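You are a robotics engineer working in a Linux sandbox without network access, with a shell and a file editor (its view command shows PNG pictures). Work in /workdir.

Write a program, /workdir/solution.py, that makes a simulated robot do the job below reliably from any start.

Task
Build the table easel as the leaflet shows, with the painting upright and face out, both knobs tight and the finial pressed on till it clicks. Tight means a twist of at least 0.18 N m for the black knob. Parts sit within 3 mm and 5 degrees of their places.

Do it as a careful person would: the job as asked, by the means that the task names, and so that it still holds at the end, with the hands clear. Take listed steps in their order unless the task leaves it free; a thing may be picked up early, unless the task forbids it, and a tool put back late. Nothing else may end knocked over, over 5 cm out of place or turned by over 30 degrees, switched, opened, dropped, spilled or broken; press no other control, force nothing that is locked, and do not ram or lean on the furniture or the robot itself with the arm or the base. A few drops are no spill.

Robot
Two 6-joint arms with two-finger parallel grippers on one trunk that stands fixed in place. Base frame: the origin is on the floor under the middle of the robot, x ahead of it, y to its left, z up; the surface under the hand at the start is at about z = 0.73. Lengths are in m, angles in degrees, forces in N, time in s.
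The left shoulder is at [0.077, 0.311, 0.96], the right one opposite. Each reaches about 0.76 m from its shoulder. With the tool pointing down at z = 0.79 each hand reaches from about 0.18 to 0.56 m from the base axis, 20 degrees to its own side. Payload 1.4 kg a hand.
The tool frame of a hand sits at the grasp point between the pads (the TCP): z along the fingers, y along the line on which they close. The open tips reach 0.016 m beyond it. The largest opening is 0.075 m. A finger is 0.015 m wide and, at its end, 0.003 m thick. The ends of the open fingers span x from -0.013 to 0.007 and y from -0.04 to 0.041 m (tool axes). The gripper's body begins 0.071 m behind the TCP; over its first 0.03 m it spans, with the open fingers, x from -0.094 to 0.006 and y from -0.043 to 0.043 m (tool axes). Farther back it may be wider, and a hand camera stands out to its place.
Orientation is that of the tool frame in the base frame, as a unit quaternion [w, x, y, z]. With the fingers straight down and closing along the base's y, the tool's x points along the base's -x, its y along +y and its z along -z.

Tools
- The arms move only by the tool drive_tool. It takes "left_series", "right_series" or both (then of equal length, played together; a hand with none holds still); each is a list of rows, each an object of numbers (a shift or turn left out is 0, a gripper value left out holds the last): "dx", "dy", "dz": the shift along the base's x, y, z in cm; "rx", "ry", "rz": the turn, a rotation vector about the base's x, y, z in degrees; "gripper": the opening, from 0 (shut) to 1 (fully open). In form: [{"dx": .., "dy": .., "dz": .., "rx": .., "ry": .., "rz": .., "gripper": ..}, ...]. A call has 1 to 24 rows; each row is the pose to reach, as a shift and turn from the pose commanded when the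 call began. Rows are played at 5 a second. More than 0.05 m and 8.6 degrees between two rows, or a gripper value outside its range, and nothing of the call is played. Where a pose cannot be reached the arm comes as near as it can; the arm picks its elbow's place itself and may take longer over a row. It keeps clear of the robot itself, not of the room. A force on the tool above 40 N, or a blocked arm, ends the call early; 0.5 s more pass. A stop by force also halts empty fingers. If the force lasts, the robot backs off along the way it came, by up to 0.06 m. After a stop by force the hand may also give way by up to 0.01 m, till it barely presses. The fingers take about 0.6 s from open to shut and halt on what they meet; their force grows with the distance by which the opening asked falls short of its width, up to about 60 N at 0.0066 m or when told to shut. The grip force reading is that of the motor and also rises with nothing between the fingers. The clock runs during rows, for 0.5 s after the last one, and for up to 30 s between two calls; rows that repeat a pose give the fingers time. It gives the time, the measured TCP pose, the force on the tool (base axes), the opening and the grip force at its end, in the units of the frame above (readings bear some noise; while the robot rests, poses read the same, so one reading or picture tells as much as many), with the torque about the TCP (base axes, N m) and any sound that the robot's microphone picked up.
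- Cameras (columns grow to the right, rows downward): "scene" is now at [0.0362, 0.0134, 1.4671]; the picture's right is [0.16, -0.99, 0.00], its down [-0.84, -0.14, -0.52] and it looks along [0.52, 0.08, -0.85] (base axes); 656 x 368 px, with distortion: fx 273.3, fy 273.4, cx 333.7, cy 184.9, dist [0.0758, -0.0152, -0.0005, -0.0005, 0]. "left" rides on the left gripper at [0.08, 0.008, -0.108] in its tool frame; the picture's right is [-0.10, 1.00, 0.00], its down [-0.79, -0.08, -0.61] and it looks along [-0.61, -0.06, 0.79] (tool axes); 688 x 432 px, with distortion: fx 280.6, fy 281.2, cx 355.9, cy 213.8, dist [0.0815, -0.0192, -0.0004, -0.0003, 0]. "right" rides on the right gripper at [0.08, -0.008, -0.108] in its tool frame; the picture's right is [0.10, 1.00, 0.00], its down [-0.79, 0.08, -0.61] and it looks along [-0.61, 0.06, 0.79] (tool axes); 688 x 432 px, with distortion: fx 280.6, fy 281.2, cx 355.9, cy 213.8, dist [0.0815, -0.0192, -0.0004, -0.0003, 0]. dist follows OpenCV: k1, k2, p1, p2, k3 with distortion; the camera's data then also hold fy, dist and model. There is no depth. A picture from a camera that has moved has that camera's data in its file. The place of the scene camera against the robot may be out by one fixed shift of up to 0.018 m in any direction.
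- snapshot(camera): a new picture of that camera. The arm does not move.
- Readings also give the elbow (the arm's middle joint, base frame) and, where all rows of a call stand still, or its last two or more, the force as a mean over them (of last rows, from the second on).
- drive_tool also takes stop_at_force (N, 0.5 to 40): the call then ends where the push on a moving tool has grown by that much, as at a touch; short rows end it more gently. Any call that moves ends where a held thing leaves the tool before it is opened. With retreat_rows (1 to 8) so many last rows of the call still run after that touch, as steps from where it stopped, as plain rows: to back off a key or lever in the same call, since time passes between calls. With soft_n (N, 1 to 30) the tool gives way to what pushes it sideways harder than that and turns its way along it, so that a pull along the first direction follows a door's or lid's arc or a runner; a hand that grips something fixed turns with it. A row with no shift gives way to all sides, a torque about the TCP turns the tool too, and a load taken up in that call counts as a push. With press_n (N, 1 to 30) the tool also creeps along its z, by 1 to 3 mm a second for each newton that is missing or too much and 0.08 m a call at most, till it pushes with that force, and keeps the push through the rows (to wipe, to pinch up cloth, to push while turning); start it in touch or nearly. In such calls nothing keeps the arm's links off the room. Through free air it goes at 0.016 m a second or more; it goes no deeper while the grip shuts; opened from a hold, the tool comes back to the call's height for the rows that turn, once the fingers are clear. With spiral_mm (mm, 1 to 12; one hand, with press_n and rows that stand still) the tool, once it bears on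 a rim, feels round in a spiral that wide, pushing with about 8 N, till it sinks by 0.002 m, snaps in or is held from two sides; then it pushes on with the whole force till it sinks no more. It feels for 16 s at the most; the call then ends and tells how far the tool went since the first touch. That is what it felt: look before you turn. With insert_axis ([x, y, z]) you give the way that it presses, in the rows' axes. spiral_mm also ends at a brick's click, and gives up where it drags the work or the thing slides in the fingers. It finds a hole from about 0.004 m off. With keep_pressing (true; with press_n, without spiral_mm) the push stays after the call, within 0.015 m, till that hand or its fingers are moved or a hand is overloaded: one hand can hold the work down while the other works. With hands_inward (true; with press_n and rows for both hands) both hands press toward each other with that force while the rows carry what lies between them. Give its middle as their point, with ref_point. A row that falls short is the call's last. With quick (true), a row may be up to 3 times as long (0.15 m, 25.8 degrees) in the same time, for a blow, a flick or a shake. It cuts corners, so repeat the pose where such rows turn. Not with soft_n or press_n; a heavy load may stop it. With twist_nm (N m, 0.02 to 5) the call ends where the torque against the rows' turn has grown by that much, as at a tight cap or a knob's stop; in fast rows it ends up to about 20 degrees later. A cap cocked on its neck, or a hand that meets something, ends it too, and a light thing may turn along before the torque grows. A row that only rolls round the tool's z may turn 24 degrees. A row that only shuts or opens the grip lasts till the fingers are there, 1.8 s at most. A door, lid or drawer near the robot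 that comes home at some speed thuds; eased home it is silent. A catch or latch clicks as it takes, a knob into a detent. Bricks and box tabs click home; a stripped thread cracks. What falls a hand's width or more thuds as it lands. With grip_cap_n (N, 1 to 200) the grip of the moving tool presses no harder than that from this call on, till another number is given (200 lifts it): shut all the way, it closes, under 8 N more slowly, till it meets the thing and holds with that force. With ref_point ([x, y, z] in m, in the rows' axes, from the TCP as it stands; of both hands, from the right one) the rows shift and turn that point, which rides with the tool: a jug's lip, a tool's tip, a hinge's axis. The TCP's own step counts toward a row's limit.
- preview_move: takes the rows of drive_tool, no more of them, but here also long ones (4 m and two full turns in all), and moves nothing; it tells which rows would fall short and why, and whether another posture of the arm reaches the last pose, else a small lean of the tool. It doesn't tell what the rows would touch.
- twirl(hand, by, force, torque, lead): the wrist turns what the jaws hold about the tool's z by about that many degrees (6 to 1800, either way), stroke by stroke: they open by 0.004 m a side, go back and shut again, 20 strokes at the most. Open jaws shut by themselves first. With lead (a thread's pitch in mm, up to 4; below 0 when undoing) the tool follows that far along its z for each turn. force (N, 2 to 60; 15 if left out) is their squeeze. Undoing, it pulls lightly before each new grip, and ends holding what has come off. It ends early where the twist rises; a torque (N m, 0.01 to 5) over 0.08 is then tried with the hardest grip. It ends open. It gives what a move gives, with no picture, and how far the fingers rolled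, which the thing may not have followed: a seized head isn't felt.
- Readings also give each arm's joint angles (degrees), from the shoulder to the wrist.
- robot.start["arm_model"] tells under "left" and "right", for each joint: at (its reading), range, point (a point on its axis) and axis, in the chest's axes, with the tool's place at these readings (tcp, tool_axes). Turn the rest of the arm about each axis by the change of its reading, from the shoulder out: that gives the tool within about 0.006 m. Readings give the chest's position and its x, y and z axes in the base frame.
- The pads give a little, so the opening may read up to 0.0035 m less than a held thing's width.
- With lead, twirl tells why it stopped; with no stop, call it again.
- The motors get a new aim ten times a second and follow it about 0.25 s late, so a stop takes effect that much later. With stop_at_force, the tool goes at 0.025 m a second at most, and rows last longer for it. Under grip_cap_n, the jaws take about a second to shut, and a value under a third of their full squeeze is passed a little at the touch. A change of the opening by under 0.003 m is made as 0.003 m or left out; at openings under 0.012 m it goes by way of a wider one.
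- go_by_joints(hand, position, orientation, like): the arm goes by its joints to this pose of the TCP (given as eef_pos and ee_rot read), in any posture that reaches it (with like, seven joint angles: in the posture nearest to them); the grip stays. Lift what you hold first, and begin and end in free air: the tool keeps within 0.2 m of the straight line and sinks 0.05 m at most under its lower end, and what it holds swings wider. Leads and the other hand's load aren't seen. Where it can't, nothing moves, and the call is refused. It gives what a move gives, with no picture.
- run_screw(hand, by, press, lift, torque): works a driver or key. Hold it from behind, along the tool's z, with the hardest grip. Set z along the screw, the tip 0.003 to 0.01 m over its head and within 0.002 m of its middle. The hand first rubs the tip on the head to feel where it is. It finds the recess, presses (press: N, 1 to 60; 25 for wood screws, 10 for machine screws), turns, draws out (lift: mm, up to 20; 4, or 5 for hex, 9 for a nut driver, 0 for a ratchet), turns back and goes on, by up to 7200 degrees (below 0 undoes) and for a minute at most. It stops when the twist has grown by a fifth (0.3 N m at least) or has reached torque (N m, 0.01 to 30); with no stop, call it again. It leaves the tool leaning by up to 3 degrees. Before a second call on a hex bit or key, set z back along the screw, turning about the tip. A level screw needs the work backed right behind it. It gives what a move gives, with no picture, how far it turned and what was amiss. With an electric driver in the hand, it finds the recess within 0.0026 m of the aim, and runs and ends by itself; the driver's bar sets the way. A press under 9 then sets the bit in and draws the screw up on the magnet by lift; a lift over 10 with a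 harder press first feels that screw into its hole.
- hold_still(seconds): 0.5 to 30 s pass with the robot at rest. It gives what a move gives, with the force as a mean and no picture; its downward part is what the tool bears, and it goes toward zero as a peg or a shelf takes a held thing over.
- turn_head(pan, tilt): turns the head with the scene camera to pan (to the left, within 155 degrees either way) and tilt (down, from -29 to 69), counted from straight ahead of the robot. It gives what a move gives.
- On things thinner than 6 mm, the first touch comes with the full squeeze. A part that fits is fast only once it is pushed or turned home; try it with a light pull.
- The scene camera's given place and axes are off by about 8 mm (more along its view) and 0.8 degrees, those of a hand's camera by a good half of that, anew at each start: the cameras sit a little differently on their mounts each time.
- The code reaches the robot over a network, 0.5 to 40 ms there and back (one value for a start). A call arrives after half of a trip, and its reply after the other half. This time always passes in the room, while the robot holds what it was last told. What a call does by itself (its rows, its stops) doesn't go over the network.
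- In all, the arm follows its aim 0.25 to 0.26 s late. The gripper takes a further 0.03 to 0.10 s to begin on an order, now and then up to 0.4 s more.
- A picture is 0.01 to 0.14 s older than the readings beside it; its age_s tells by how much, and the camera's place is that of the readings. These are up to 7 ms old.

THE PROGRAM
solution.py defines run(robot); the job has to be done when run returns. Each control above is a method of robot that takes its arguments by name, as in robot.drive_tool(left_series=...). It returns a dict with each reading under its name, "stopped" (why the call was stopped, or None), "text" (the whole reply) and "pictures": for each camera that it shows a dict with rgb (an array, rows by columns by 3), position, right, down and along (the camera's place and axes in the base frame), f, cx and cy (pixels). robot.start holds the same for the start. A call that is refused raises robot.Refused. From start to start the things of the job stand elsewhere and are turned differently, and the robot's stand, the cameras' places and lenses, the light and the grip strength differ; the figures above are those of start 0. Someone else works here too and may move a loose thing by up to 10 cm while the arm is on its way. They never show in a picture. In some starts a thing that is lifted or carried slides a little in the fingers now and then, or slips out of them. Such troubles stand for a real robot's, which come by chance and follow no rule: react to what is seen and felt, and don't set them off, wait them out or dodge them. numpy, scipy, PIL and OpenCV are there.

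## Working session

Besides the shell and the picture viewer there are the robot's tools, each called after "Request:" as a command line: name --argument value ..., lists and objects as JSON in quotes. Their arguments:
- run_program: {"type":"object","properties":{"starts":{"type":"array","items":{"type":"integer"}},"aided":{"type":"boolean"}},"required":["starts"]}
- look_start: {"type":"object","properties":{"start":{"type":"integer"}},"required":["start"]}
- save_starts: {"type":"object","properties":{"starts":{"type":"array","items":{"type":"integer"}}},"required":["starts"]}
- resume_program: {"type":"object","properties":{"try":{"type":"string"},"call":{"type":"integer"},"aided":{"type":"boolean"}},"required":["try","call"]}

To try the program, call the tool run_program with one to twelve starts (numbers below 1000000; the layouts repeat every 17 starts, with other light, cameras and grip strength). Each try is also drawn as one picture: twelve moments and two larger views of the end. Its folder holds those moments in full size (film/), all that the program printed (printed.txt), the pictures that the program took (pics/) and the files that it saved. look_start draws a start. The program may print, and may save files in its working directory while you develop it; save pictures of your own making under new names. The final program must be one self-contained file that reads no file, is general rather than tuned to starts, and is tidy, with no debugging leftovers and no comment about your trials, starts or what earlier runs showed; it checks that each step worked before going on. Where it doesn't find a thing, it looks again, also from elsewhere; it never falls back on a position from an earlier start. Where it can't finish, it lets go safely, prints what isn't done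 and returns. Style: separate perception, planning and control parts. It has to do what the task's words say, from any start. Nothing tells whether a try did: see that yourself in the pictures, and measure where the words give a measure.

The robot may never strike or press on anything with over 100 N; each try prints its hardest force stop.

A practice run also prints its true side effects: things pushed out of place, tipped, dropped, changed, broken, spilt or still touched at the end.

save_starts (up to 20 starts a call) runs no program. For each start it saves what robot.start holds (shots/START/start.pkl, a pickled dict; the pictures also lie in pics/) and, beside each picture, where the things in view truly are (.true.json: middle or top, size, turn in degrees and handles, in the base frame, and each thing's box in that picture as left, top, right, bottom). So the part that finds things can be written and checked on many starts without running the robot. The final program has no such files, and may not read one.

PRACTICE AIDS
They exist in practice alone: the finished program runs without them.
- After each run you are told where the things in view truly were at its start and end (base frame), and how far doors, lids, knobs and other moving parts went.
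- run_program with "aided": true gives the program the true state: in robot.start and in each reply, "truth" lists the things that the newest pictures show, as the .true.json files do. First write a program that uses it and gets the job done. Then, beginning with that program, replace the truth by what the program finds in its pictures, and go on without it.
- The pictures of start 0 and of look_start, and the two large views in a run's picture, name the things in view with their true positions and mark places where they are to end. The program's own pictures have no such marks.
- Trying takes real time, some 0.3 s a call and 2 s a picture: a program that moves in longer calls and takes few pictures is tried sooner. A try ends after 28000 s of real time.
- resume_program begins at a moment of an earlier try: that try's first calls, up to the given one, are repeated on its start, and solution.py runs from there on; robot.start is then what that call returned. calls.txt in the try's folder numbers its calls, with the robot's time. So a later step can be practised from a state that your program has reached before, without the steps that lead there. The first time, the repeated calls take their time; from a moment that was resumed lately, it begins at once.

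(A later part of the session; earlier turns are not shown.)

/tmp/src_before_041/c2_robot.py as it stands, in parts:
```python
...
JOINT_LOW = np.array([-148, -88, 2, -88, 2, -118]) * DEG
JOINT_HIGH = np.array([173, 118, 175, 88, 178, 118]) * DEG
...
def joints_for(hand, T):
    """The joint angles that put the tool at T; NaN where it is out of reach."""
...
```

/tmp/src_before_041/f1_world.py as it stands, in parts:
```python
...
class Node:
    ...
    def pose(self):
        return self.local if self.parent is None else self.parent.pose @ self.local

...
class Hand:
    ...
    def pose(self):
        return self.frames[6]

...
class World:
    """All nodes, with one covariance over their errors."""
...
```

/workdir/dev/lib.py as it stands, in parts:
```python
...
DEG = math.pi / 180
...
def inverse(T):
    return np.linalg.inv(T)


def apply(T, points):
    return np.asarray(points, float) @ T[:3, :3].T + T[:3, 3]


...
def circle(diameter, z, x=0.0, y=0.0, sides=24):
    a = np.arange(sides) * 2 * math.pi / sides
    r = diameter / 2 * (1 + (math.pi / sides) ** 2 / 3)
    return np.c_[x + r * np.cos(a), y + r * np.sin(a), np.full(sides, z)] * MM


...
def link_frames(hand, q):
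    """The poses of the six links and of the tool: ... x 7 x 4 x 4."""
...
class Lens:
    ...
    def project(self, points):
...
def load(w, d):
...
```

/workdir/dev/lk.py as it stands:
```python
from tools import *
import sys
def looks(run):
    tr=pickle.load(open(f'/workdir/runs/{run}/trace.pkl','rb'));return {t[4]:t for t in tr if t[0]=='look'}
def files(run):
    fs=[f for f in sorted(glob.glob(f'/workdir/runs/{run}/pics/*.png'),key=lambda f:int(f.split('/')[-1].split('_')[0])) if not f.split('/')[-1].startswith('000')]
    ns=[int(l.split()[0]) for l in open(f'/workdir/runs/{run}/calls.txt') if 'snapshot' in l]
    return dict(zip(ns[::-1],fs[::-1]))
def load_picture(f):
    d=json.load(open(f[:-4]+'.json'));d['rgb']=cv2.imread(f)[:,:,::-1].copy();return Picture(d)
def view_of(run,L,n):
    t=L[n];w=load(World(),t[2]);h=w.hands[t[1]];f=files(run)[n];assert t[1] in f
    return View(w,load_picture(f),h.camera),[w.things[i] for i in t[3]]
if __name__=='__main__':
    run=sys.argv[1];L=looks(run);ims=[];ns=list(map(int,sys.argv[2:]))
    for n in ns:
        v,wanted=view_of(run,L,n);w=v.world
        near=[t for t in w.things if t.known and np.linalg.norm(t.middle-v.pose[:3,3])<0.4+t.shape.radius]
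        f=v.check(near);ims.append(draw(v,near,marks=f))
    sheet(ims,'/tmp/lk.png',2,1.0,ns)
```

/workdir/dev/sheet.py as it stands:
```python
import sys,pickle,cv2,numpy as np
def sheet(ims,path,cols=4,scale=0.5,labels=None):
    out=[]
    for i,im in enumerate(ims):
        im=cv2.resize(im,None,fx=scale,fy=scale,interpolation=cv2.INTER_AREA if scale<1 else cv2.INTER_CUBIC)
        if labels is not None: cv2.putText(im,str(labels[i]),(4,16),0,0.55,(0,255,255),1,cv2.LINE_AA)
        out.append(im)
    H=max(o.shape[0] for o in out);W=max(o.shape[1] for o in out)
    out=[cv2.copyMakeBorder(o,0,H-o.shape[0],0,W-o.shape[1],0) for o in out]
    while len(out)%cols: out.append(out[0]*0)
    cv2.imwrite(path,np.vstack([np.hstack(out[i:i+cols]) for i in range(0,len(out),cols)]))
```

View /tmp/lk.png

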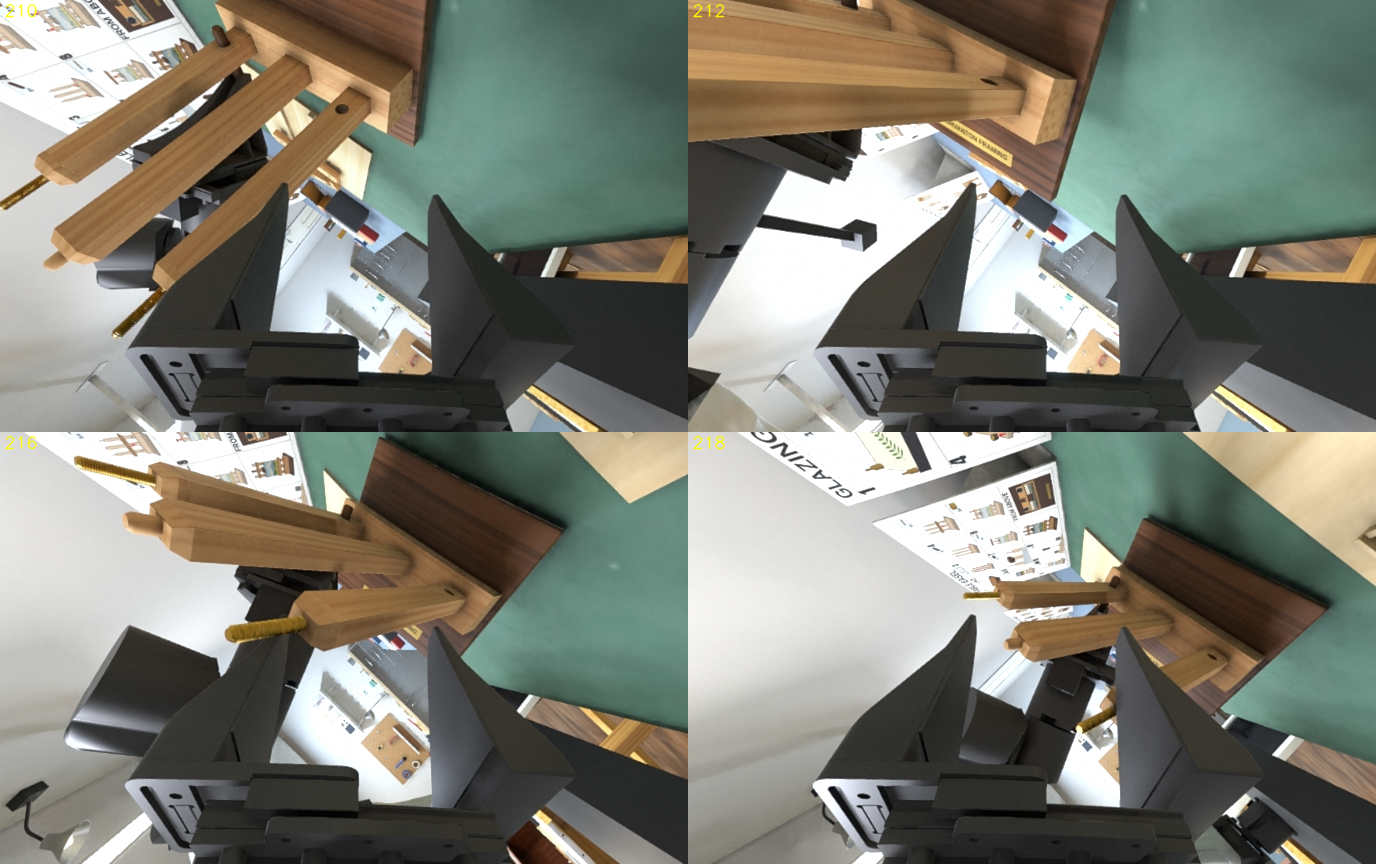

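```bash
cd /workdir/dev; sed -n '/^class Handling/,/def go(/p' src/l1_skills.py | grep -v "# DEV" | head -150; cat r5.py; cat devtail.py
```

```text
class Handling:
    def __init__(self, world, rig, planner):
        self.world, self.rig, self.planner = world, rig, planner
        self.attempt, self.in_view, self.easel_misses = None, set(), 0

    def make_room(self, hand, tools):
        """Takes the other arm away if it is too near to some poses of this one's tool."""
        other = self.world.other(hand)
        if not self.world.held_by(other) and self.planner.in_the_way(hand, tools):
            self.park(other)

    def go(self, hand, posture, opening=None):
def run(robot):
    try:
        job=Job(Proxy(robot));job.world.logged=True
        if RESUME:
            job.site=resume(job.rig).get('site');job.scouting.surveyed=True
            job.done={st for st in STEPS if job.world.at(st) and (st.kind.name not in('knob','finial') or job.is_home(st))}
        job.run();checkpoint(job.rig,'end')
        for st in STEPS[1:]:
            t=job.world.at(st)
            if t: note('FINAL',st.name,six(step_between(job.base.pose@EASEL@st.place,t.pose)),job.world.misplacement(st)*1e3)
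    except Exception: traceback.print_exc(file=__import__('sys').stdout)
    save_trace()
import pickle, base64, zlib, time, traceback
np.set_printoptions(precision=2, suppress=True, linewidth=200)
TRACE = []
CLOCK = [0.0]
LOG = [None]
def note(*a): print("%6.1f" % CLOCK[0], *a, flush=True, file=LOG[0])
def six(d): return "[%.1f %.1f %.1f|%.1f %.1f %.1f]" % (*(d[:3] * 1e3), *(d[3:] / DEG))
def dump(w):
    idx = lambda n: None if n is None else w.nodes.index(n)
    return dict(cov=w.cov.copy(), local=[None if n.local is None else n.local.copy() for n in w.nodes], parent=[idx(getattr(n, "parent", None)) for n in w.nodes],
                things=[(None if t.place is None else STEPS.index(t.place), t.width) for t in w.things],
                hands={k: (h.q, h.came_from, h.opening, h.load, dict(h.lens.__dict__)) for k, h in w.hands.items()},
                fast=[t.fast for t in w.things], clutter=getattr(getattr(w, "clutter", None), "heights", None))
def load(w, d):
    n = len(d["cov"]); w.cov = np.zeros_like(w.cov); w.cov[:n, :n] = d["cov"]
    for n, l, p in zip(w.nodes, d["local"], d["parent"]):
        n.local = l
        if not isinstance(n, Hand): n.parent = None if p is None else w.nodes[p]
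    for t, (p, wd) in zip(w.things, d["things"]): t.place, t.width = None if p is None else STEPS[p], wd
    for k, h in w.hands.items():
        h.q, h.came_from, h.opening, h.load, L = d["hands"][k]; h.lens = Lens.__new__(Lens); h.lens.__dict__.update(L)
    for t, f in zip(w.things, d.get("fast", ())): t.fast = f
    if d.get("clutter") is not None: w.clutter = Clutter(d["clutter"])
    return w
def tell_truth(count, truth):
    base = [t for t in truth if t["name"] == "easel base"]
    if base:
        B = inverse(shift(*base[0]["centre"][:2], TABLE_Z) @ turn_z(base[0]["yaw"] * DEG) @ EASEL)
        near = [(t["name"].split()[-1], (apply(B, t["centre"]) * 1e3).round().astype(int).tolist()) for t in truth if t["name"] in ("stop peg", "landscape painting")]
        near = sorted(n for n in near if np.abs(n[1][:2]).max() < 90 and abs(n[1][1]) < 25)
        key = np.r_[np.array(base[0]["centre"][:2]) * 1e3, [v for n in near for v in n[1]]]
        if len(key) != len(TOLD[0]) or np.abs(key - TOLD[0]).max() > 1.5:
            TOLD[0] = key; note("  TRUE #%d" % count, base[0]["centre"][:2], base[0]["yaw"], *near)
TOLD = [np.zeros(0)]
class Proxy:
    def __init__(s, r):
        LOG[0] = open("log.txt", "w"); s._r = r; s.start = r.start; s.Refused = r.Refused; s.count = 0; s.truth = r.start.get("truth")
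        if RESUME: s.start = dict(r.hold_still(seconds=0.5), pictures={k: r.snapshot(camera=k)["pictures"][k] for k in ("left", "right")})
    def __getattr__(s, k):
        def f(*a, **kw):
            r = getattr(s._r, k)(*a, **kw); s.count += 1; CLOCK[0] = r.get("clock", CLOCK[0])
            if r.get("truth"): s.truth = r["truth"]; TRACE.append(("truth", s.count, r["truth"])); tell_truth(s.count, r["truth"])
            snd = [l for l in r.get("text", "").split("\n") if "sound" in l.lower() or "heard" in l.lower() or "click" in l.lower() or "thud" in l.lower()]
            if snd: note("  SOUND", snd)
            return r
        return f
def checkpoint(rig, tag, **more):
    pickle.dump(dict(world=dump(rig.world), aim={h.name: a for h, a in rig.aim.items()}, trim={h.name: a for h, a in rig.trim.items()}, count=rig.robot.count, **more), open("cp%04d.pkl" % rig.robot.count, "wb"))
    note("CHECKPOINT", rig.robot.count, tag)
def resume(rig):
    d = pickle.loads(zlib.decompress(base64.b64decode(RESUME))); load(rig.world, d["world"]); rig.robot.count = d["count"] + 3
    for k, h in rig.world.hands.items(): rig.aim[h], rig.trim[h] = d["aim"][k], d["trim"][k]
    return d
def save_trace():
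    for t in TRACE:
        if t[0] == "look": t[2]["cov"] = t[2]["cov"].astype(np.float64)
        if t[0] == "move": t[7].pop("pictures", None); t[7].pop("truth", None)
    pickle.dump(TRACE, open("trace.pkl", "wb"))
DEPTH = [0]
def _logged(name, describe):
    plain = getattr(World, name)
    def f(w, *a, **k):
        if not DEPTH[0] and getattr(w, "logged", False) and a[0] is not w.lens and "match_loosely" not in [x.name for x in traceback.extract_stack(limit=3)]: TRACE.append(("op", name, w.nodes.index(a[0])) + describe(w, *a, **k))
        DEPTH[0] += 1
        try: return plain(w, *a, **k)
        finally: DEPTH[0] -= 1
    setattr(World, name, f)
_ix = lambda w, n: None if n is None else w.nodes.index(n)
_logged("put", lambda w, n, T, c, parent=None, tied_to=None: (T if T is None or tied_to is None else inverse(tied_to.pose) @ T, c, _ix(w, parent), _ix(w, tied_to)))
_logged("loosen", lambda w, n, c: (c,))
_logged("relabel", lambda w, n, m: (m,))
_logged("arm_moved", lambda w, n, q, c: (q, c))
UPTO = 99


def angle_between(a, b):
    return math.acos(min(1.0, max(-1.0, float(unit(a) @ unit(b)))))
```

```bash
cd /workdir/dev; sed -n '/^class View/,$p' src/f2_view.py | grep -v "# DEV"
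```

```text
class View:
    """A picture together with the camera that took it."""

    def __init__(self, world, picture, camera):
        self.world, self.picture, self.camera = world, picture, camera
        self.random = np.random.default_rng(0)
        self.aim()

    def aim(self, shake=spread(0.1, 0.02)):
        self.world.put(self.world.lens, self.camera.pose, shake, self.camera)

    @property
    def pose(self):
        return self.world.lens.pose

    def scene(self):
        """The nodes, and their (shape, pose in the camera's axes) pairs."""
        back = inverse(self.pose)
        items = [(thing, thing.shape, thing.pose) for thing in self.world.things if thing.known]
        for hand in self.world.hands.values():
            items += [(hand, shape, T) for shape, T in arm_shapes(hand.frames, hand.opening, LINK_SHAPES)
                      if shape is not CAMERA_SHAPE or hand.camera is not self.camera]
        return [node for node, _, _ in items], [(shape, back @ T) for _, shape, T in items]

    def render(self, nodes, spacing=4.0):
        """The visible edge and skin samples of the nodes, with `owner` counting in `nodes`."""
        owners, placed = self.scene()
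        wanted = [i for i, node in enumerate(owners) if node in nodes and placed[i][0].trust.any()]
        wanted = [i for i in wanted if isinstance(owners[i], Thing) or placed[i][0] in FINGER_SHAPES.values()]
        edges = visible_edges(self.picture, placed, wanted, self.pose[2, :3], spacing)
        skin = visible_skin(self.picture, placed, wanted, edges)
        to_node = np.array([inverse(node.pose) @ self.pose for node in nodes])
        for samples in (edges, skin):
            samples.owner = np.array([nodes.index(owners[i]) for i in samples.owner], int)
            samples.local = transform_each(to_node[samples.owner], samples.point)
        return edges, skin

    def follow(self, samples, nodes):
        """Moves the samples' pixels to the present belief; gives their change per step of their node (n x 2 x 6)."""
        back = inverse(self.pose)
        T = np.array([back @ node.pose for node in nodes])[samples.owner]
        samples.point = transform_each(T, samples.local)
        samples.pixel = self.picture.project(samples.point)
        by_shift = self.picture.pixel_slopes(samples.point) @ T[:, :3, :3]
        return np.concatenate([by_shift, np.cross(samples.local[:, None], by_shift)], 2)

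    def slopes(self, nodes):
        return np.array([self.world.slope(node, self.world.lens) for node in nodes])

    @staticmethod
    def edge_weights(edges):
        """Many samples on one edge tell little more than a few."""
        _, which, count = np.unique(edges.line, return_inverse=True, return_counts=True)
        return edges.trust / np.sqrt(1 + count[which] / 5)

    def edge_noise(self, edges):
        """The variance of a found edge, in pixels, from the picture and from the model."""
        return 0.3 ** 2 + (0.3 * MM * self.picture.focal[0] / edges.point[:, 2]) ** 2

    def promise(self, nodes):
        """The covariance that a good match of the nodes would leave."""
        edges, _ = self.render(nodes)
        if len(edges) < 5:
            return self.world.cov
        rows = np.einsum("ni,nij->nj", edges.normal, self.follow(edges, nodes))
        weight = (edges.owner == np.arange(len(nodes))[:, None]) * self.edge_weights(edges)
        weight = 0.6 * weight ** 2 / self.edge_noise(edges) * (weight.sum(1, keepdims=True) > 6.5)
        information = block_diag(*((rows.T * weight[:, None]) @ rows))
        return self.narrowed(self.slopes(nodes).reshape(len(information), -1), information)

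    def narrowed(self, slope, information):
        shared = self.world.cov @ slope.T
        gain = np.linalg.solve(np.eye(len(slope)) + information @ slope @ shared, information)
        covariance = self.world.cov - shared @ gain @ shared.T
        return (covariance + covariance.T) / 2

    def guesses(self, nodes, edges, skin, count=3):
        """Changes of the state, within its doubt, that bring the nodes onto their likeness in the picture."""
        weight = np.r_[self.edge_weights(edges), np.zeros(len(skin))]
        for k in range(len(nodes)):
            mine = np.flatnonzero(skin.owner == k)
            weight[len(edges) + mine] = 0.6 * weight[:len(edges)][edges.owner == k].sum() / max(len(mine), 8)
        layer = np.r_[direction_of(edges.normal), DIRECTIONS + skin.colour]
        samples = Samples(**{key: np.concatenate([getattr(edges, key), getattr(skin, key)]) for key in ("local", "owner")})
        use = self.random.permutation(len(samples))[:320]
        samples, layer, weight = samples.pick(use), layer[use], (weight[use] / weight[use].sum()).astype(np.float32)
        variances, axes = np.linalg.eigh(self.world.cov)
        root = axes * np.sqrt(np.maximum(variances, 0))
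        moves = self.follow(samples, nodes) @ (self.slopes(nodes) @ root)[samples.owner]
        _, sizes, modes = np.linalg.svd((moves * np.sqrt(weight)[:, None, None]).reshape(-1, len(root)), full_matrices=False)
        sizes = sizes[:max(1, min(7, np.sum(sizes > 0.6)))]
        if sizes[0] < 0.8:
            return [np.zeros(len(root))]
        modes = modes[:len(sizes)].T
        moves = (moves @ modes).reshape(-1, len(sizes)).T.astype(np.float32)
        slacks = [s for s in (8, 4, 2, 1) if s == 1 or np.prod(np.maximum(2.5 * sizes / s, 1)) > 25]
        best, width = np.zeros((1, len(sizes))), np.full(len(sizes), 1.3)
        for slack in [slacks[0]] + slacks + [1, 0]:
            tries = np.r_[best, best[self.random.integers(len(best), size=1500)] + width * self.random.normal(size=(1500, len(sizes)))]
            pixels = samples.pixel.astype(np.float32) + (tries.astype(np.float32) @ moves).reshape(len(tries), -1, 2)
            score = self.picture.evidence_at(self.picture.index_of(pixels), layer, slack) @ weight - 0.003 * np.sum(tries ** 2, 1)
            best = tries[distinct(tries * sizes, score, max(slack, 1) * 0.8, 14 if slack > 1 else 6)]
            width = np.minimum(max(slack, 1) * 0.6 / sizes, 0.8)
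        apart = distinct(best * sizes, -np.arange(len(best)), 2.5, count)
        return list(best[apart] @ (root @ modes).T)

    def settle(self, nodes, change, scales):
        """Starts from a change of the state and draws the nodes' edges onto those of the picture."""
        world, before = self.world, self.world.values()
        world.correct(change)
        edges, skin = self.render(nodes)
        weight = self.edge_weights(edges) ** 2
        member = (edges.owner == np.arange(len(nodes))[:, None]).astype(float)
        for scale in scales:
            rows = np.einsum("ni,nij->nj", edges.normal, self.follow(edges, nodes))
            miss, quality = nearest_edges(self.picture, edges, scale)
            w = member * weight * quality / self.edge_noise(edges) / (1 + (miss / (0.7 * scale)) ** 2) ** 2 / max(1, scale / 1.5) ** 2
            information = block_diag(*((rows.T * w[:, None]) @ rows))
            slope = self.slopes(nodes).reshape(6 * len(nodes), -1)
            shared = world.cov @ slope.T
            pull = np.linalg.solve(np.eye(len(slope)) + information @ slope @ shared,
                                   ((w * miss) @ rows).ravel() + information @ slope @ change)
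            world.correct(shared @ pull - change)
            change = shared @ pull
        self.follow(edges, nodes)
        self.follow(skin, nodes)
        miss, quality = nearest_edges(self.picture, edges, 1.0)
        weight = member * self.edge_weights(edges)
        close = quality * np.exp(-0.5 * miss ** 2 / (0.8 ** 2 + (0.4 * MM * self.picture.focal[0] / edges.point[:, 2]) ** 2))
        edges.support, coloured = self.edge_weights(edges) * (close - 0.45), self.picture.colour_agreement(skin)
        fit = Fit(world.values(), change, slope, information, float(pull @ slope @ change),
                  dict(zip(nodes, weight @ close / (weight.sum(1) + 1e-9))),
                  {node: (coloured[skin.owner == k].sum() + 0.6) / (np.sum(skin.owner == k) + 1) for k, node in enumerate(nodes)},
                  dict(zip(nodes, weight.sum(1))), edges)
        world.restore(before)
        return fit

    def best_fit(self, nodes):
        edges, skin = self.render(nodes)
        if len(edges) < 5:
            return None
        scales = (3, 2, 1.5, 1) if len(nodes) > 1 else (2, 1.5, 1, 1)
        return max((self.settle(nodes, guess, scales) for guess in self.guesses(nodes, edges, skin)), key=lambda fit: fit.worth)

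    def accept(self, fit):
        self.world.restore(fit.values)
        self.world.cov = self.narrowed(fit.slope, fit.information)

    def own_blur(self, thing):
        """By how many pixels the thing's own doubt, apart from the camera's, may move it."""
        own = np.sqrt(np.diag(self.world.cov[thing.slot, thing.slot]))
        distance = np.linalg.norm(thing.middle - self.pose[:3, 3])
        return (own[:3].max() + own[3:].max() * thing.shape.radius / 2) * self.picture.focal[0] / distance

    def block_own_hand(self):
        """Keeps the camera's own fingers from passing for anything else."""
        owners, placed = self.scene()
        own = [pair for node, pair in zip(owners, placed) if node is self.camera.parent]
        self.picture.block(own[:3])

    def match_fingers(self):
        fit = self.best_fit([self.camera.parent])
        if fit and fit.edge_share[self.camera.parent] > 0.5:
            self.accept(fit)

    def amounts(self, things):
        """How much of each thing is in view."""
        edges = self.render(things)[0] if things else None
        return dict(zip(things, np.bincount(edges.owner, self.edge_weights(edges), len(things)))) if things else {}

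    def match(self, things, strict=False):
        """Updates the belief from these things. Gives the merit of each one in view: 0 if it is not as believed."""
        amount = self.amounts(things)
        things = sorted((thing for thing in things if amount[thing] >= 5), key=amount.get, reverse=True)
        found = dict.fromkeys(things, 0.0)
        fit = self.best_fit(things) if len(things) > 1 else None
        sure = [thing for thing in things if fit and fit.holds(thing, strict) and fit.is_exact(thing)]
        sure = [thing for thing in sure if self.own_blur(thing) < 2.5] or sure[:1]
        if sure:
            self.accept(fit if sure == things else self.settle(sure, fit.change, (1.5, 1)))
            found.update({thing: fit.merit(thing) for thing in sure})
        for thing in things:
            if not found[thing]:
                fit = self.best_fit([thing])
                if fit and fit.holds(thing, strict):
                    found[thing] = fit.merit(thing)
                    if fit.is_exact(thing):
                        self.accept(fit)
                elif not fit or fit.amount[thing] < 5:
                    del found[thing]
        return found

    def match_loosely(self, merits, loose, least=0.0):
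        """Tries to beat the merits of some things, with more doubt about some nodes. That doubt only stays if it helps."""
        values, covariance, amount = self.world.values(), self.world.cov.copy(), self.amounts(list(merits))
        for node in loose:
            self.world.loosen(node, node.surprises)
        found = self.match(list(merits), strict=True)
        if any(found.values()):
            found.update(self.match([thing for thing in found if not found[thing]]))
        if sum(amount[thing] * (found.get(thing, 0.0) - max(merits[thing], least) - 0.05) for thing in merits) > 0:
            return found
        self.world.restore(values)
        self.world.cov = covariance
        return merits

    def fits_at(self, thing, motions, covariance):
        """The best fit of a thing after each of some motions in its own axes, give or take a covariance; None if little is in view."""
        world, fits = self.world, []
        values, before = world.values(), world.cov
        for motion in motions:
            world.cov = before.copy()
            world.relabel(thing, motion)
            world.loosen(thing, covariance)
            fit = self.best_fit([thing])
            fits.append(fit if fit and fit.amount[thing] >= 9 else None)
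            world.restore(values)
        world.cov = before
        return fits

    def merits_at(self, thing, motions, covariance):
        return np.array([fit.merit(thing) if fit else 0.0 for fit in self.fits_at(thing, motions, covariance)])

    def match_pivoted(self, thing):
        """Tries a held part at other angles between the pads; gives its merit, or 0."""
        pads = inverse(thing.local) @ shift(z=7 * MM)
        motions = [pads @ turn_y(angle * DEG) @ inverse(pads) for angle in (-50, -32, -16, 16, 32, 50)]
        merits = self.merits_at(thing, motions, thing.slipping(3, 4))
        if merits.max() < 0.68:
            return 0.0
        self.world.relabel(thing, motions[merits.argmax()])
        self.world.loosen(thing, thing.slipping(3, 4))
        return self.match([thing]).get(thing, 0.0)

    def landscape_leads(self, painting):
        """The painting's leads over its other ways: the field is far less blue than the sky, and the back is plain."""
        skin, ways = self.render([painting])[1], painting.kind.ways_round
        skin = skin.pick(np.abs(skin.local[:, 1]) > 7.5 * MM)
        _, green, blue = np.log(self.picture.rgb.reshape(-1, 3)[self.picture.index_of(skin.pixel)] + 8.0).T
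        low, high = ((green - blue)[side * (skin.local[:, 2] - 55 * MM) > 20 * MM] for side in (-1, 1))
        if min(len(low), len(high)) < 5:
            return 0.0
        shown = np.clip((np.median(low) - np.median(high)) / 0.6, -1, 1)
        misses = np.abs(shown - (ways[:, 1, 1] * skin.local[0, 1] < 0) * ways[:, 2, 2]) - 0.01 * ways[:, 2, 2]
        return 2 * CLEAR_LEAD * (misses[1:] - misses[0])

    def edge_leads(self, thing, covariance):
        own, *rivals = self.fits_at(thing, thing.kind.ways_round, covariance)
        leads = np.array([own.lead_over(rival) if own and rival else 0.0 for rival in rivals])
        return leads * [bool(winner and winner.holds(thing)) for winner in np.where(leads > 0, own, rivals)]

    def telling(self, thing):
        """How much is in view that tells a thing from its other ways round."""
        local, (own, skin), amounts = thing.local, self.render([thing]), []
        if thing.kind.name == "painting":
            return min(np.sum(skin.colour == COLOURS.index(colour)) for colour in ("sky", "field"))
        for way in thing.other_ways:
            thing.local = local @ way
            rival = self.render([thing])[0]
            amounts.append(sum(self.edge_weights(a)[unshared(a, b)].sum()
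                               for a, b in ((own, rival), (rival, own)) if len(a) and len(b)))
        thing.local = local
        return np.mean(np.sqrt(amounts)) ** 2

    def turn_right_way_round(self, thing):
        """Tells whether the picture shows a thing another way round than believed, and if so mends the belief."""
        size = np.ptp(thing.shape.skin, axis=0)
        turns = np.minimum(7 * MM / np.maximum(np.roll(size, 1), np.roll(size, 2)) / DEG, 8)
        doubt = spread_at(np.eye(4), shift(*thing.shape.heart), spread(2, turns))
        leads = self.landscape_leads(thing) if thing.kind.name == "painting" else self.edge_leads(thing, doubt)
        thing.leads = np.where(np.abs(leads) > np.abs(thing.leads), leads, thing.leads)
        if thing.leads.min() > -CLEAR_LEAD:
            return False
        self.world.relabel(thing, thing.kind.ways_round[1 + thing.leads.argmin()])
        self.world.loosen(thing, doubt)
        self.match([thing])
        thing.leads[:] = 0
        return True

    def check(self, things):
        """Like match, but allows for a thing that was nudged and for a camera that is not quite where it is believed."""
        self.block_own_hand()
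        found = self.match([thing for thing in things if thing.known])
        amount = self.amounts([thing for thing in found if thing.holder is not self.camera.parent])
        missed = sorted((thing for thing in amount if not found[thing]), key=amount.get, reverse=True)
        if 2 * sum(amount[thing] for thing in missed) > sum(amount.values()):
            found.update(self.match_loosely({thing: found[thing] for thing in amount}, [self.camera.parent, missed[0].root]))
        for thing in sorted(found, key=lambda thing: -thing.shape.radius):
            if not found[thing]:
                found.update(self.match([thing]))
            if found[thing] < (0.8 if thing.holder else 0.6):
                group = {each: found[each] for each in found if thing in (each, each.parent)}
                found.update(self.match_loosely(group, [thing], 0.0 if thing.parent or thing.kind.lies_flat else 0.65))
            if not found[thing] and thing.holder is self.camera.parent is not None:
                found[thing] = self.match_pivoted(thing)
        return found


def distinct(points, score, gap, count, among=None):
    """The indices of the best points that lie at least `gap` apart."""
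    order, chosen = np.argsort(-score)[:among or 60 * count], []
    while len(order) and len(chosen) < count:
        chosen.append(order[0])
        order = order[np.linalg.norm(points[order] - points[order[0]], axis=1) > gap]
    return chosen
```

```bash
cd /workdir/dev; sed -n '/def go(/,/def reach(/p' src/l1_skills.py | head -140; grep -n "surprises" -A8 src/f1_world.py | head -60
```

```text
    def go(self, hand, posture, opening=None):
        """Takes a hand to a posture; the other arm makes room if it has to. The fingers narrow before, or widen after."""
        other = self.world.other(hand)
        if opening is not None and opening < hand.opening - MM:
            self.rig.grip(hand, opening)
        self.make_room(hand, hand.frames_at(posture)[6:])
        path = self.planner.path(hand, posture)
        if path is None and not self.world.held_by(other):
            self.park(other)
            path = self.planner.path(hand, posture)
        if path is None:
            raise Setback(f"the {hand.name} arm has no free way")
        self.rig.travel(hand, path)
        self.shake(hand)
        if opening is not None and opening > hand.opening + MM:
            self.rig.grip(hand, opening)

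    def park(self, hand):
        """Takes a hand out of the way, after the other one if that blocks it."""
        for mover in (hand, self.world.other(hand), hand):
            if np.abs(hand.q - PARKED).max() < 5 * DEG:
                return
            path = self.planner.path(mover, PARKED)
            if path is not None:
                self.rig.travel(mover, path)
                self.shake(mover)

    def shake(self, hand, shift_mm=0.3, turn_deg=0.5):
        """What a hand holds may have shifted a little in its fingers."""
        thing = self.world.held_by(hand)
        if thing:
            self.world.loosen(thing, thing.slipping(shift_mm, turn_deg))

    def close_on(self, hand, thing, tool, width):
        """Grips a part that lies between the fingers, which centre it and square it up."""
        off = step_between(hand.pose, thing.pose @ tool) * (1, 0, 1, 0, 1, 0)
        self.rig.grip(hand, max(0.0, width - thing.kind.squeeze))
        note("  grip", hand.opening, width, self.rig.reply[hand.name + "_finger_force"])  # DEV
        if not thing.kind.fills(hand.opening, width):
            self.open_and_withdraw(hand, width + 5 * MM)
            raise Missing(thing)
        self.world.put(thing, hand.pose @ nudge(off) @ inverse(tool), np.zeros((6, 6)), hand, hand)
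        self.shake(hand, 0.9, 1.6)
        thing.place, thing.width, thing.fast, hand.load = None, width, False, thing.kind.mass

    def stir(self, thing):
        """Whatever lies near a part that is taken or put down may shift a little."""
        for other in self.world.things:
            is_loose = other.known and other.parent is None
            if is_loose and np.linalg.norm(other.middle - thing.middle) < other.shape.radius + thing.shape.radius:
                self.world.loosen(other, 0.3 ** 2 * other.surprises)

    def observe(self, hand, wanted=()):
        """Updates the belief from a new picture of a hand's camera; gives the view and the merit of each thing in it."""
        view = View(self.world, self.rig.picture(hand.name), hand.camera)
        TRACE.append(("look", hand.name, dump(self.world), [self.world.things.index(t) for t in wanted], self.rig.robot.count))  # DEV
        before = [inverse(view.pose) @ t.pose for t in wanted]  # DEV
        if self.world.doubt(hand.camera, hand)[1, 1] > (0.4 * MM) ** 2:
            view.match_fingers()
        found = view.check([thing for thing in self.world.things if thing in wanted
                            or thing.known and np.linalg.norm(thing.middle - view.pose[:3, 3]) < 0.4 + thing.shape.radius])
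        note("  look", hand.name, "#%d" % self.rig.robot.count, len(found), "bad:", [t.kind.name for t in found if not found[t]], [(t.kind.name, found.get(t) and round(float(found[t]), 2), six(step_between(b, inverse(view.pose) @ t.pose))) for t, b in zip(wanted, before)])  # DEV
        return view, found

    def watch_easel(self, matches):
        """The easel has moved if several pictures in a row show few of its parts where they are believed to be."""
        if len(matches) > 2:
            self.easel_misses = self.easel_misses + 1 if np.mean(matches) < 0.3 else 0
        if self.easel_misses > 2:
            self.easel_misses = 0
            raise Missing(self.world.one("base"))

    def look(self, hand, wanted=()):
        """Gives those of the wanted things that a new picture shows where they are believed to be."""
        view, found = self.observe(hand, wanted)
        self.watch_easel([bool(found[thing]) for thing in found if thing.place])
        for thing in found:
            is_due = found[thing] if thing.kind.name == "painting" else thing in wanted and not thing.parent
            if is_due and len(thing.other_ways) and view.turn_right_way_round(thing) and thing in wanted:
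                raise TurnedRound(thing)
        self.in_view = set(found)
        return {thing for thing in wanted if found.get(thing)}

    def examine(self, thing):
        """Looks at a part from where its telling details show, till it is clear which way round it is."""
        for _ in range(3):
            outlook = len(thing.other_ways) and self.planner.best_close_look(thing)
            if not outlook:
                return
            self.go(*outlook)
            self.world.loosen(thing, on_a_level(thing.pose, 0.7, 0.5, 0.3, 0.5))
            view, found = self.observe(outlook[0], [thing])
            note("  examine", thing.kind.name, "%.1f" % view.telling(thing))  # DEV
            if view.turn_right_way_round(thing):
                if thing.holder:
                    raise TurnedRound(thing)
            elif not found.get(thing):
                raise Missing(thing)

    def reach(self, hand, goal):
27:    surprises = spread(3, 0.3)
28-
29-    def __init__(self, slot, parent, local):
30-        self.slot, self.parent, self.local = slot, parent, local
31-
32-    @property
33-    def pose(self):
34-        return self.local if self.parent is None else self.parent.pose @ self.local
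35-
--
80:    def surprises(self):
81-        """The covariance of a slip in the fingers, or of a nudge."""
82-        if self.holder:
83-            return self.slipping(4, 7)
84-        if self.place and self.place.hosts:
85-            sliding = {"peg": spread((0.4, 0.4, 3.5), 0.5), "painting": spread((6, 1.5, 1), (3, 0.8, 1))}
86-            return sliding.get(self.kind.name, spread(1.5, 0.8))
87-        if self.kind.lies_flat:
88-            return on_a_level(self.pose, 4, 1.5)
--
101:    surprises = np.diag((DOUBT * np.array([[0.3], [0.3], [0.3], [0.0], [3.0]])).ravel() ** 2)
102-
103-    def __init__(self, slot, name):
104-        self.slot, self.name = slot, name
105-        self.local = self.USUAL.copy()
106-        self.q, self.came_from, self.opening, self.load = None, np.zeros(6), FULL_OPENING, 0.0
107-        self.shoulder, self.camera, self.lens, self._cache = None, None, None, (None,)
108-
109-    @property
```

```bash
cd /workdir/dev; python build.py r5.py >/dev/null; sed -n '/^class Hand/,/^class /p' src/f1_world.py; grep -n "def joints_for" -A42 src/c2_robot.py; grep -n "JOINT_LOW\b" src/c2_robot.py | head -3; cat > q1.py <<'EOF'
from lk import *
w=World()
for f in ['219_left','229_left','231_left','238_left','242_right','249_right','251_right']:
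    p=load_picture(f'/workdir/runs/043_start102/pics/{f}.png');name=f.split('_')[1];h=w.hands[name]
    d=json.load(open(f'/workdir/runs/043_start102/pics/{f}.json'))
    C=pose(Rotation.from_matrix(np.c_[d['right'],d['down'],d['along']]).as_matrix(),d['position'])
    T=C@inverse(h.camera.local);print(f,(T[:3,3]*1e3).round(1),T[:3,2],(joints_for(name,T)/DEG).round(1))
print(JOINT_LOW/DEG,JOINT_HIGH/DEG)
EOF
python q1.py
```

```text
class Hand:
    """Where a hand truly is: its shoulder sits a little askew, and each joint is off its reading by a sum of five terms."""

    # Rows: fixed offset, bend per N m, play on gravity's side, play on the side it came from, the rest.
    USUAL = DEG * np.array([[0, 0, 0, 0, 0, 0], [0, 0.04, 0.04, 0.35, 0.45, 0], [0, 0, 0, 0.13, 0.12, 0.04],
                            [-0.17, -0.09, -0.02, -0.04, -0.05, -0.06], [0, 0, 0, 0, 0, 0]])
    DOUBT = DEG * np.array([[0.5, 0.6, 0.6, 2.2, 2.0, 2.2], [0, 0.03, 0.05, 0.15, 0.3, 0.2], [0, 0, 0, 0.07, 0.1, 0.07],
                            [0.03, 0.04, 0.04, 0.04, 0.04, 0.04], [0.06, 0.06, 0.07, 0.08, 0.09, 0.09]])

    surprises = np.diag((DOUBT * np.array([[0.3], [0.3], [0.3], [0.0], [3.0]])).ravel() ** 2)

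    def __init__(self, slot, name):
        self.slot, self.name = slot, name
        self.local = self.USUAL.copy()
        self.q, self.came_from, self.opening, self.load = None, np.zeros(6), FULL_OPENING, 0.0
        self.shoulder, self.camera, self.lens, self._cache = None, None, None, (None,)

    @property
    def askew(self):
        return self.shoulder.local @ inverse(SHOULDER[self.name])

    def terms(self, q, came_from=0.0):
        torques = gravity_torques(self.name, q, self.load)
        ones = np.ones_like(torques)
        return np.stack([ones, torques, np.tanh(torques / 0.04), came_from * ones, ones], -2)

    def errors(self, q):
        return np.sum(self.terms(q) * self.local, -2)

    def frames_at(self, q):
        """The true poses of the links at these joint readings."""
        return self.askew @ link_frames(self.name, q + self.errors(q))

    def frames_for(self, T):
        """The poses of the links when the tool is at T."""
        return self.askew @ link_frames(self.name, joints_for(self.name, inverse(self.askew) @ T))

    def rough_joints(self, T):
        return joints_for(self.name, inverse(self.askew) @ T) - self.local[0]

    def joints_to_reach(self, T):
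        """The joint readings at which the tool truly is at T."""
        near = self.rough_joints(T)
        return near + self.local[0] - self.errors(near)

    def _now(self):
        key = (self.q.tobytes(), self.came_from.tobytes(), self.local.tobytes(), self.shoulder.local.tobytes(), self.load)
        if key != self._cache[0]:
            terms = self.terms(self.q, self.came_from)
            true = self.q + np.sum(terms * self.local, 0)
            self._cache = key, self.askew @ link_frames(self.name, true), (jacobian(self.name, true)[:, None] * terms).reshape(6, -1)
        return self._cache

    @property
    def frames(self):
        return self._now()[1]

    @property
    def pose(self):
        return self.frames[6]

    def slope(self, size):
        G = np.zeros((6, size))
        G[:, self.slot], G[:, self.shoulder.slot] = self._now()[2], adjoint(inverse(self.pose) @ self.shoulder.local)
        return G

    def correct(self, change):
        self.local = self.local + change[self.slot].reshape(5, 6)


class World:
42:def joints_for(hand, T):
43-    """The joint angles that put the tool at T; NaN where it is out of reach."""
44-    s, R = SIDE[hand], T[..., :3, :3]
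45-    wrist = T[..., :3, 3] - R @ TOOL_OFFSET - SHOULDER[hand][:3, 3]
46-    swing = np.arctan2(wrist[..., 1], wrist[..., 0])
47-    cos, sin = np.cos(swing)[..., None], np.sin(swing)[..., None]
48-    ahead, aside = cos * R[..., 0, :] + sin * R[..., 1, :], cos * R[..., 1, :] - sin * R[..., 0, :]
49-    pitch = (np.arctan2(ahead[..., 2], R[..., 2, 2]) + math.pi / 3) % (2 * math.pi) - math.pi / 3
50-    r = np.hypot(wrist[..., 0], wrist[..., 1]) - 0.02 - 0.074 * np.sin(pitch)
51-    z = wrist[..., 2] - 0.074 * np.cos(pitch)
52-    upper, lower = 0.264, math.hypot(0.06, 0.245)
53-    c = (r * r + z * z - upper ** 2 - lower ** 2) / (2 * upper * lower)
54-    bend = np.arccos(np.where(np.abs(c) <= 1, c, np.nan))
55-    shoulder = np.arctan2(r, z) - np.arctan2(lower * np.sin(bend), upper + lower * c)
56-    elbow = bend + math.atan2(0.06, 0.245)
57-    return np.stack([-s * swing, shoulder, elbow, pitch - shoulder - elbow,
58-                     math.pi / 2 + s * np.arcsin(np.clip(aside[..., 2], -1, 1)),
59-                     -s * np.arctan2(aside[..., 0], aside[..., 1])], -1)
60-
61-
62-def joint_room(q):
63-    """How far the nearest joint is from its limit, a stretched elbow or a folded wrist."""
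64-    low = JOINT_LOW + np.array([0, 0, 26, 0, 8, 0]) * DEG
65-    high = JOINT_HIGH - np.array([0, 0, 12, 0, 8, 0]) * DEG
66-    return np.nan_to_num(np.minimum(q - low, high - q).min(-1), nan=-1.0)
67-
68-
69-def world_axes(hand, frames):
70-    return np.einsum("...jab,jb->...ja", frames[..., :6, :3, :3], joint_axes(hand))
71-
72-
73-def jacobian(hand, q):
74-    """The tool's step, in its own axes, for a turn of each joint: 6 x 6."""
75-    frames = link_frames(hand, q)
76-    axes, R = world_axes(hand, frames), frames[6, :3, :3]
77-    return np.c_[np.cross(axes, frames[6, :3, 3] - frames[:6, :3, 3]) @ R, axes @ R].T
78-
79-
80-def torques_for(hand, q, point, force):
81-    """The torques with which the joints make the hand push at a point."""
82-    frames = link_frames(hand, q)
83-    return np.sum(world_axes(hand, frames) * np.cross(point - frames[..., :6, :3, 3], force), -1)
84-
8:JOINT_LOW = np.array([-148, -88, 2, -88, 2, -118]) * DEG
64:    low = JOINT_LOW + np.array([0, 0, 26, 0, 8, 0]) * DEG
219_left [490.2 126.2 831.8] [ 0.3  -0.71 -0.64] [ 12.9  29.2 113.9   1.7  51.5 -61.4]
229_left [494.3 107.1 820.2] [ 0.31 -0.62 -0.72] [ 17.8  32.  109.6   4.3  60.  -58.2]
231_left [495.9  96.5 818.5] [ 0.31 -0.63 -0.71] [ 19.2  32.9 109.    3.1  60.7 -57.1]
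238_left [498.1  84.8 816.6] [ 0.31 -0.63 -0.71] [ 20.5  34.1 107.7   2.3  61.4 -55.2]
242_right [311.8 -32.4 875. ] [ 0.45  0.68 -0.58] [ 48.8  -1.4 151.3 -24.3  83.9 -44.2]
249_right [ 443.3 -102.1  919.5] [ 0.42  0.79 -0.45] [ 17.7   6.5 136.2 -17.8  51.4 -69.1]
251_right [ 520.5 -165.1  928.2] [ 0.55  0.75 -0.37] [  6.1  15.9 126.2 -21.4  46.6 -66.4]
[-148.  -88.    2.  -88.    2. -118.] [173. 118. 175.  88. 178. 118.]
```

```bash
cd /workdir/dev; grep -n "^def draw" -A22 tools.py; cat > q1.py <<'EOF'
from lk import *
P='/workdir/runs/043_start102/pics/'
def cam(f):
    d=json.load(open(P+f+'.json'));return pose(Rotation.from_matrix(np.c_[d['right'],d['down'],d['along']]).as_matrix(),d['position'])
w=World();L=w.hands['left'];TL=cam('238_left')@inverse(L.camera.local);qL=joints_for('left',TL);fr=link_frames('left',qL)
ims=[]
for f in ['239_right','242_right','245_right','249_right','251_right','234_right']:
    p=load_picture(P+f+'.png');C=cam(f);im=cv2.imread(P+f+'.png')
    pts=np.r_[fr[2:7,:3,3],[cam('238_left')[:3,3]]];c=apply(inverse(C),pts);px=p.project(c)
    for i,(x,cc) in enumerate(zip(px,c)):
        if cc[2]>0.02 and np.abs(x).max()<3000: cv2.circle(im,tuple(x.astype(int).tolist()),6,(0,0,255),2);cv2.putText(im,'23456C'[i],tuple((x+6).astype(int).tolist()),0,0.6,(0,0,255),2)
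    ims.append(im)
sheet(ims,'/tmp/lk.png',3,0.8,[207,210,212,216,218,202])
EOF
python q1.py
```

```text
14:def draw(view,nodes=None,z=1.0,centre=None,size=None,gam=0.8,marks=None):
15-    P=view.picture;w=view.world;nodes=nodes or [t for t in w.things if t.known]
16-    size=size or (int(P.width*z),int(P.height*z));c=np.array([P.width/2,P.height/2]) if centre is None else P.project(apply(inverse(view.pose),centre))
17-    s=-z if view.camera is not w.head else z
18-    M=np.array([[s,0,size[0]/2-s*c[0]],[0,s,size[1]/2-s*c[1]]]);im=cv2.warpAffine((255*(P.rgb[:,:,::-1]/255.)**gam).astype(np.uint8),M,size,flags=cv2.INTER_CUBIC)
19-    if nodes:
20-        E,S=view.render(nodes,4/max(1,z/1.5))
21-        for p,o in zip(E.pixel@M[:,:2].T+M[:,2],E.owner):
22-            ok=None if marks is None else marks.get(nodes[o])
23-            cv2.circle(im,tuple((p*16).astype(int)),12,(255,255,0) if ok is None else (0,255,0) if ok else (0,0,255),-1,cv2.LINE_AA,4)
24-    return im
25-import glob
26-NAMES['ribbed parts board']='tray'
27-def truth_things(s):
28-    d={}
29-    for f in sorted(glob.glob(f'/workdir/shots/{s}/pics/*.true.json')):
30-        for t in json.load(open(f))['things']: d[(t['name'],tuple(t['centre']))]=t
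31-    return list(d.values())
32-def poses_from_truth(things):
33-    out=[(NAMES[t['name']],truth_pose(t)) for t in things if t['name'] in NAMES and NAMES[t['name']] not in('tray','board')]
34-    m=next(T for n,T in out if n=='mast');p=next(T for n,T in out if n=='painting')
35-    c=apply(m,(0.0185*-1,0,0.1195));out.append(('tray',shift(c[0],c[1],TABLE_Z)@turn_z(heading(m))))
36-    c=apply(p,(0,-0.1,0));out.append(('board',shift(c[0],c[1],TABLE_Z)@turn_z(heading(p)+math.pi/2)))
```

View /tmp/lk.png

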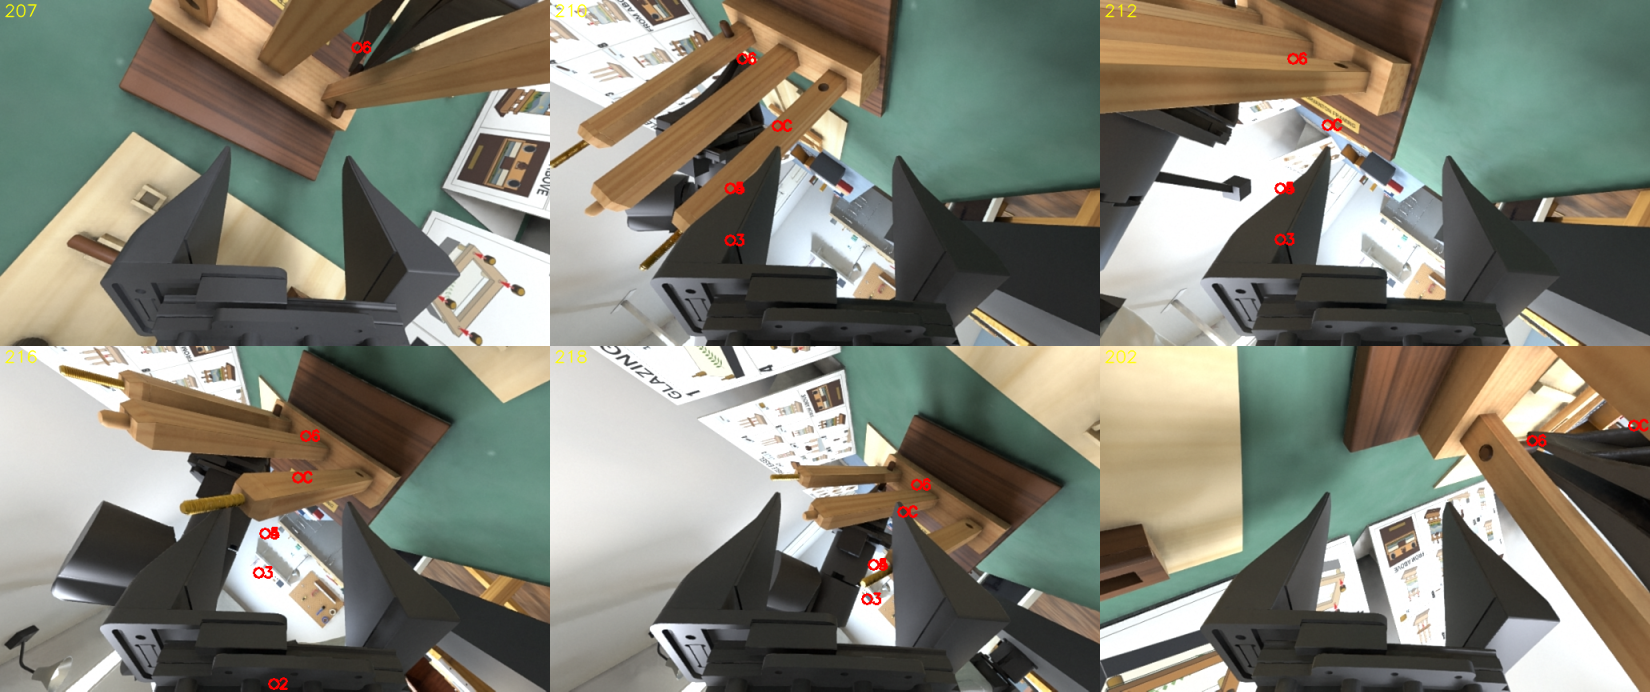

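```bash
cd /workdir; cat > solution.py <<'EOF'
def run(robot):
    print(robot.start["text"][:1500])
    r = robot.snapshot(camera="left")
    for t in r.get("truth", []):
        if t["name"].split()[-1] in ("base", "peg", "upright", "mast"):
            print(t["name"], t["centre"], t.get("yaw"))
    robot.snapshot(camera="scene")
EOF
```

```text
(no output)
```

Request:
resume_program --try "043_start102" --call 211 --aided true

```text
start 102: the program ran to its end; ended at 392 s after 2 calls; force stops 0; side effects: te peg is still touched; te mast is still touched; picture: runs/044_start102/film.png
truly, at the start (base frame, m): easel base middle [0.535, 0.11, 0.756], turned -178.0 degrees; easel upright middle [0.531, 0.245, 0.752], turned -91.0 degrees; stop peg middle [0.433, -0.109, 0.749], turned -90.0 degrees; brass collar middle [0.539, -0.242, 0.74], turned -20.0 degrees; easel upright middle [0.532, 0.299, 0.752], turned -91.0 degrees; stop peg middle [0.433, -0.159, 0.749], turned -90.0 degrees; brass collar middle [0.565, -0.194, 0.74], turned -63.0 degrees; easel mast middle [0.534, 0.355, 0.752], turned -91.0 degrees; easel ledge middle [0.539, 0.519, 0.754], turned 26.0 degrees; top rail middle [0.529, 0.418, 0.751], turned -1.0 degrees; landscape painting middle [0.533, -0.309, 0.791], turned 180.0 degrees; canvas holder middle [0.63, -0.139, 0.746], turned 90.0 degrees; black knob middle [0.592, -0.267, 0.744], turned -49.0 degrees; black knob middle [0.436, -0.248, 0.744], turned -159.0 degrees; walnut finial middle [0.399, -0.396, 0.741], turned 69.0 degrees; red team shirt middle [0.516, -0.489, 0.765], its own corners (two of the hem, then the upper outer ends) [[0.436, -0.483, 0.732], [0.515, -0.463, 0.731], [0.534, -0.587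, 0.731], [0.456, -0.416, 0.733]], the middle of its top edge [0.608, -0.541, 0.732], 18% lying open
truly, at the end (base frame, m): easel base middle [0.447, 0.03, 0.798], turned -167.0 degrees; easel upright middle [0.402, -0.067, 0.877], turned -167.0 degrees; stop peg middle [0.518, 0.015, 0.83], turned -167.0 degrees; brass collar middle [0.539, -0.242, 0.74], turned -20.0 degrees; easel upright middle [0.531, -0.037, 0.878], turned -166.0 degrees; brass collar middle [0.565, -0.194, 0.74], turned -62.0 degrees; easel mast middle [0.466, -0.053, 0.878], turned -167.0 degrees; easel ledge middle [0.539, 0.519, 0.754], turned 26.0 degrees; top rail middle [0.529, 0.418, 0.751], turned -1.0 degrees; landscape painting middle [0.533, -0.31, 0.791], turned -180.0 degrees; canvas holder middle [0.63, -0.139, 0.746], turned 90.0 degrees; black knob middle [0.592, -0.267, 0.744], turned -49.0 degrees; black knob middle [0.436, -0.248, 0.744], turned -159.0 degrees; walnut finial middle [0.399, -0.396, 0.741], turned 69.0 degrees; fittings board middle [0.533, -0.21, 0.745], turned -90.0 degrees; glazing leaflet middle [0.837, -0.139, 0.863], turned -90.0 degrees
clock: 391.8
left_eef_pos: [0.5081, 0.0304, 0.8538]
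left_ee_rot: [0.125, 0.637, 0.755, 0.086]
left_wrist_force: [-9.6, 4.6, 12.3]
left_torque: [-1.49, 0.82, -0.69]
left_grip_width: 0.009
left_finger_force: 60.0
left_joint angles: [37.2, 55.9, 0.0, 52.7, 56.5, 99.0, -44.3]
left_elbow: [0.25, 0.156, 1.108]
right_eef_pos: [0.3113, -0.0317, 0.8748]
right_ee_rot: [-0.454, 0.661, -0.593, -0.065]
right_wrist_force: [0.5, -1.7, 3.9]
right_torque: [-0.07, 0.08, 0.13]
right_grip_width: 0.0749
right_finger_force: 0.1
right_joint angles: [48.9, -1.3, 0.0, 151.3, -24.4, 84.0, -44.2]
right_elbow: [0.0692, -0.2898, 1.224]
left joints allow a turn about the tool's z of: [70.0, -160.0]
chest position: [-0.0003, 0.0, 0.9599]
chest axes: [[1.0, 0.0, 0.0003], [0.0, 1.0, 0.0], [-0.0003, 0.0, 1.0]]
head pan, tilt: [0.1, 58.1]
easel base [0.447, 0.03, 0.798] -167.0
easel upright [0.402, -0.067, 0.877] -167.0
stop peg [0.518, 0.015, 0.83] -167.0
easel upright [0.531, -0.037, 0.878] -166.0
stop peg [0.433, -0.16, 0.749] -90.0
easel mast [0.466, -0.053, 0.878] -167.0
```

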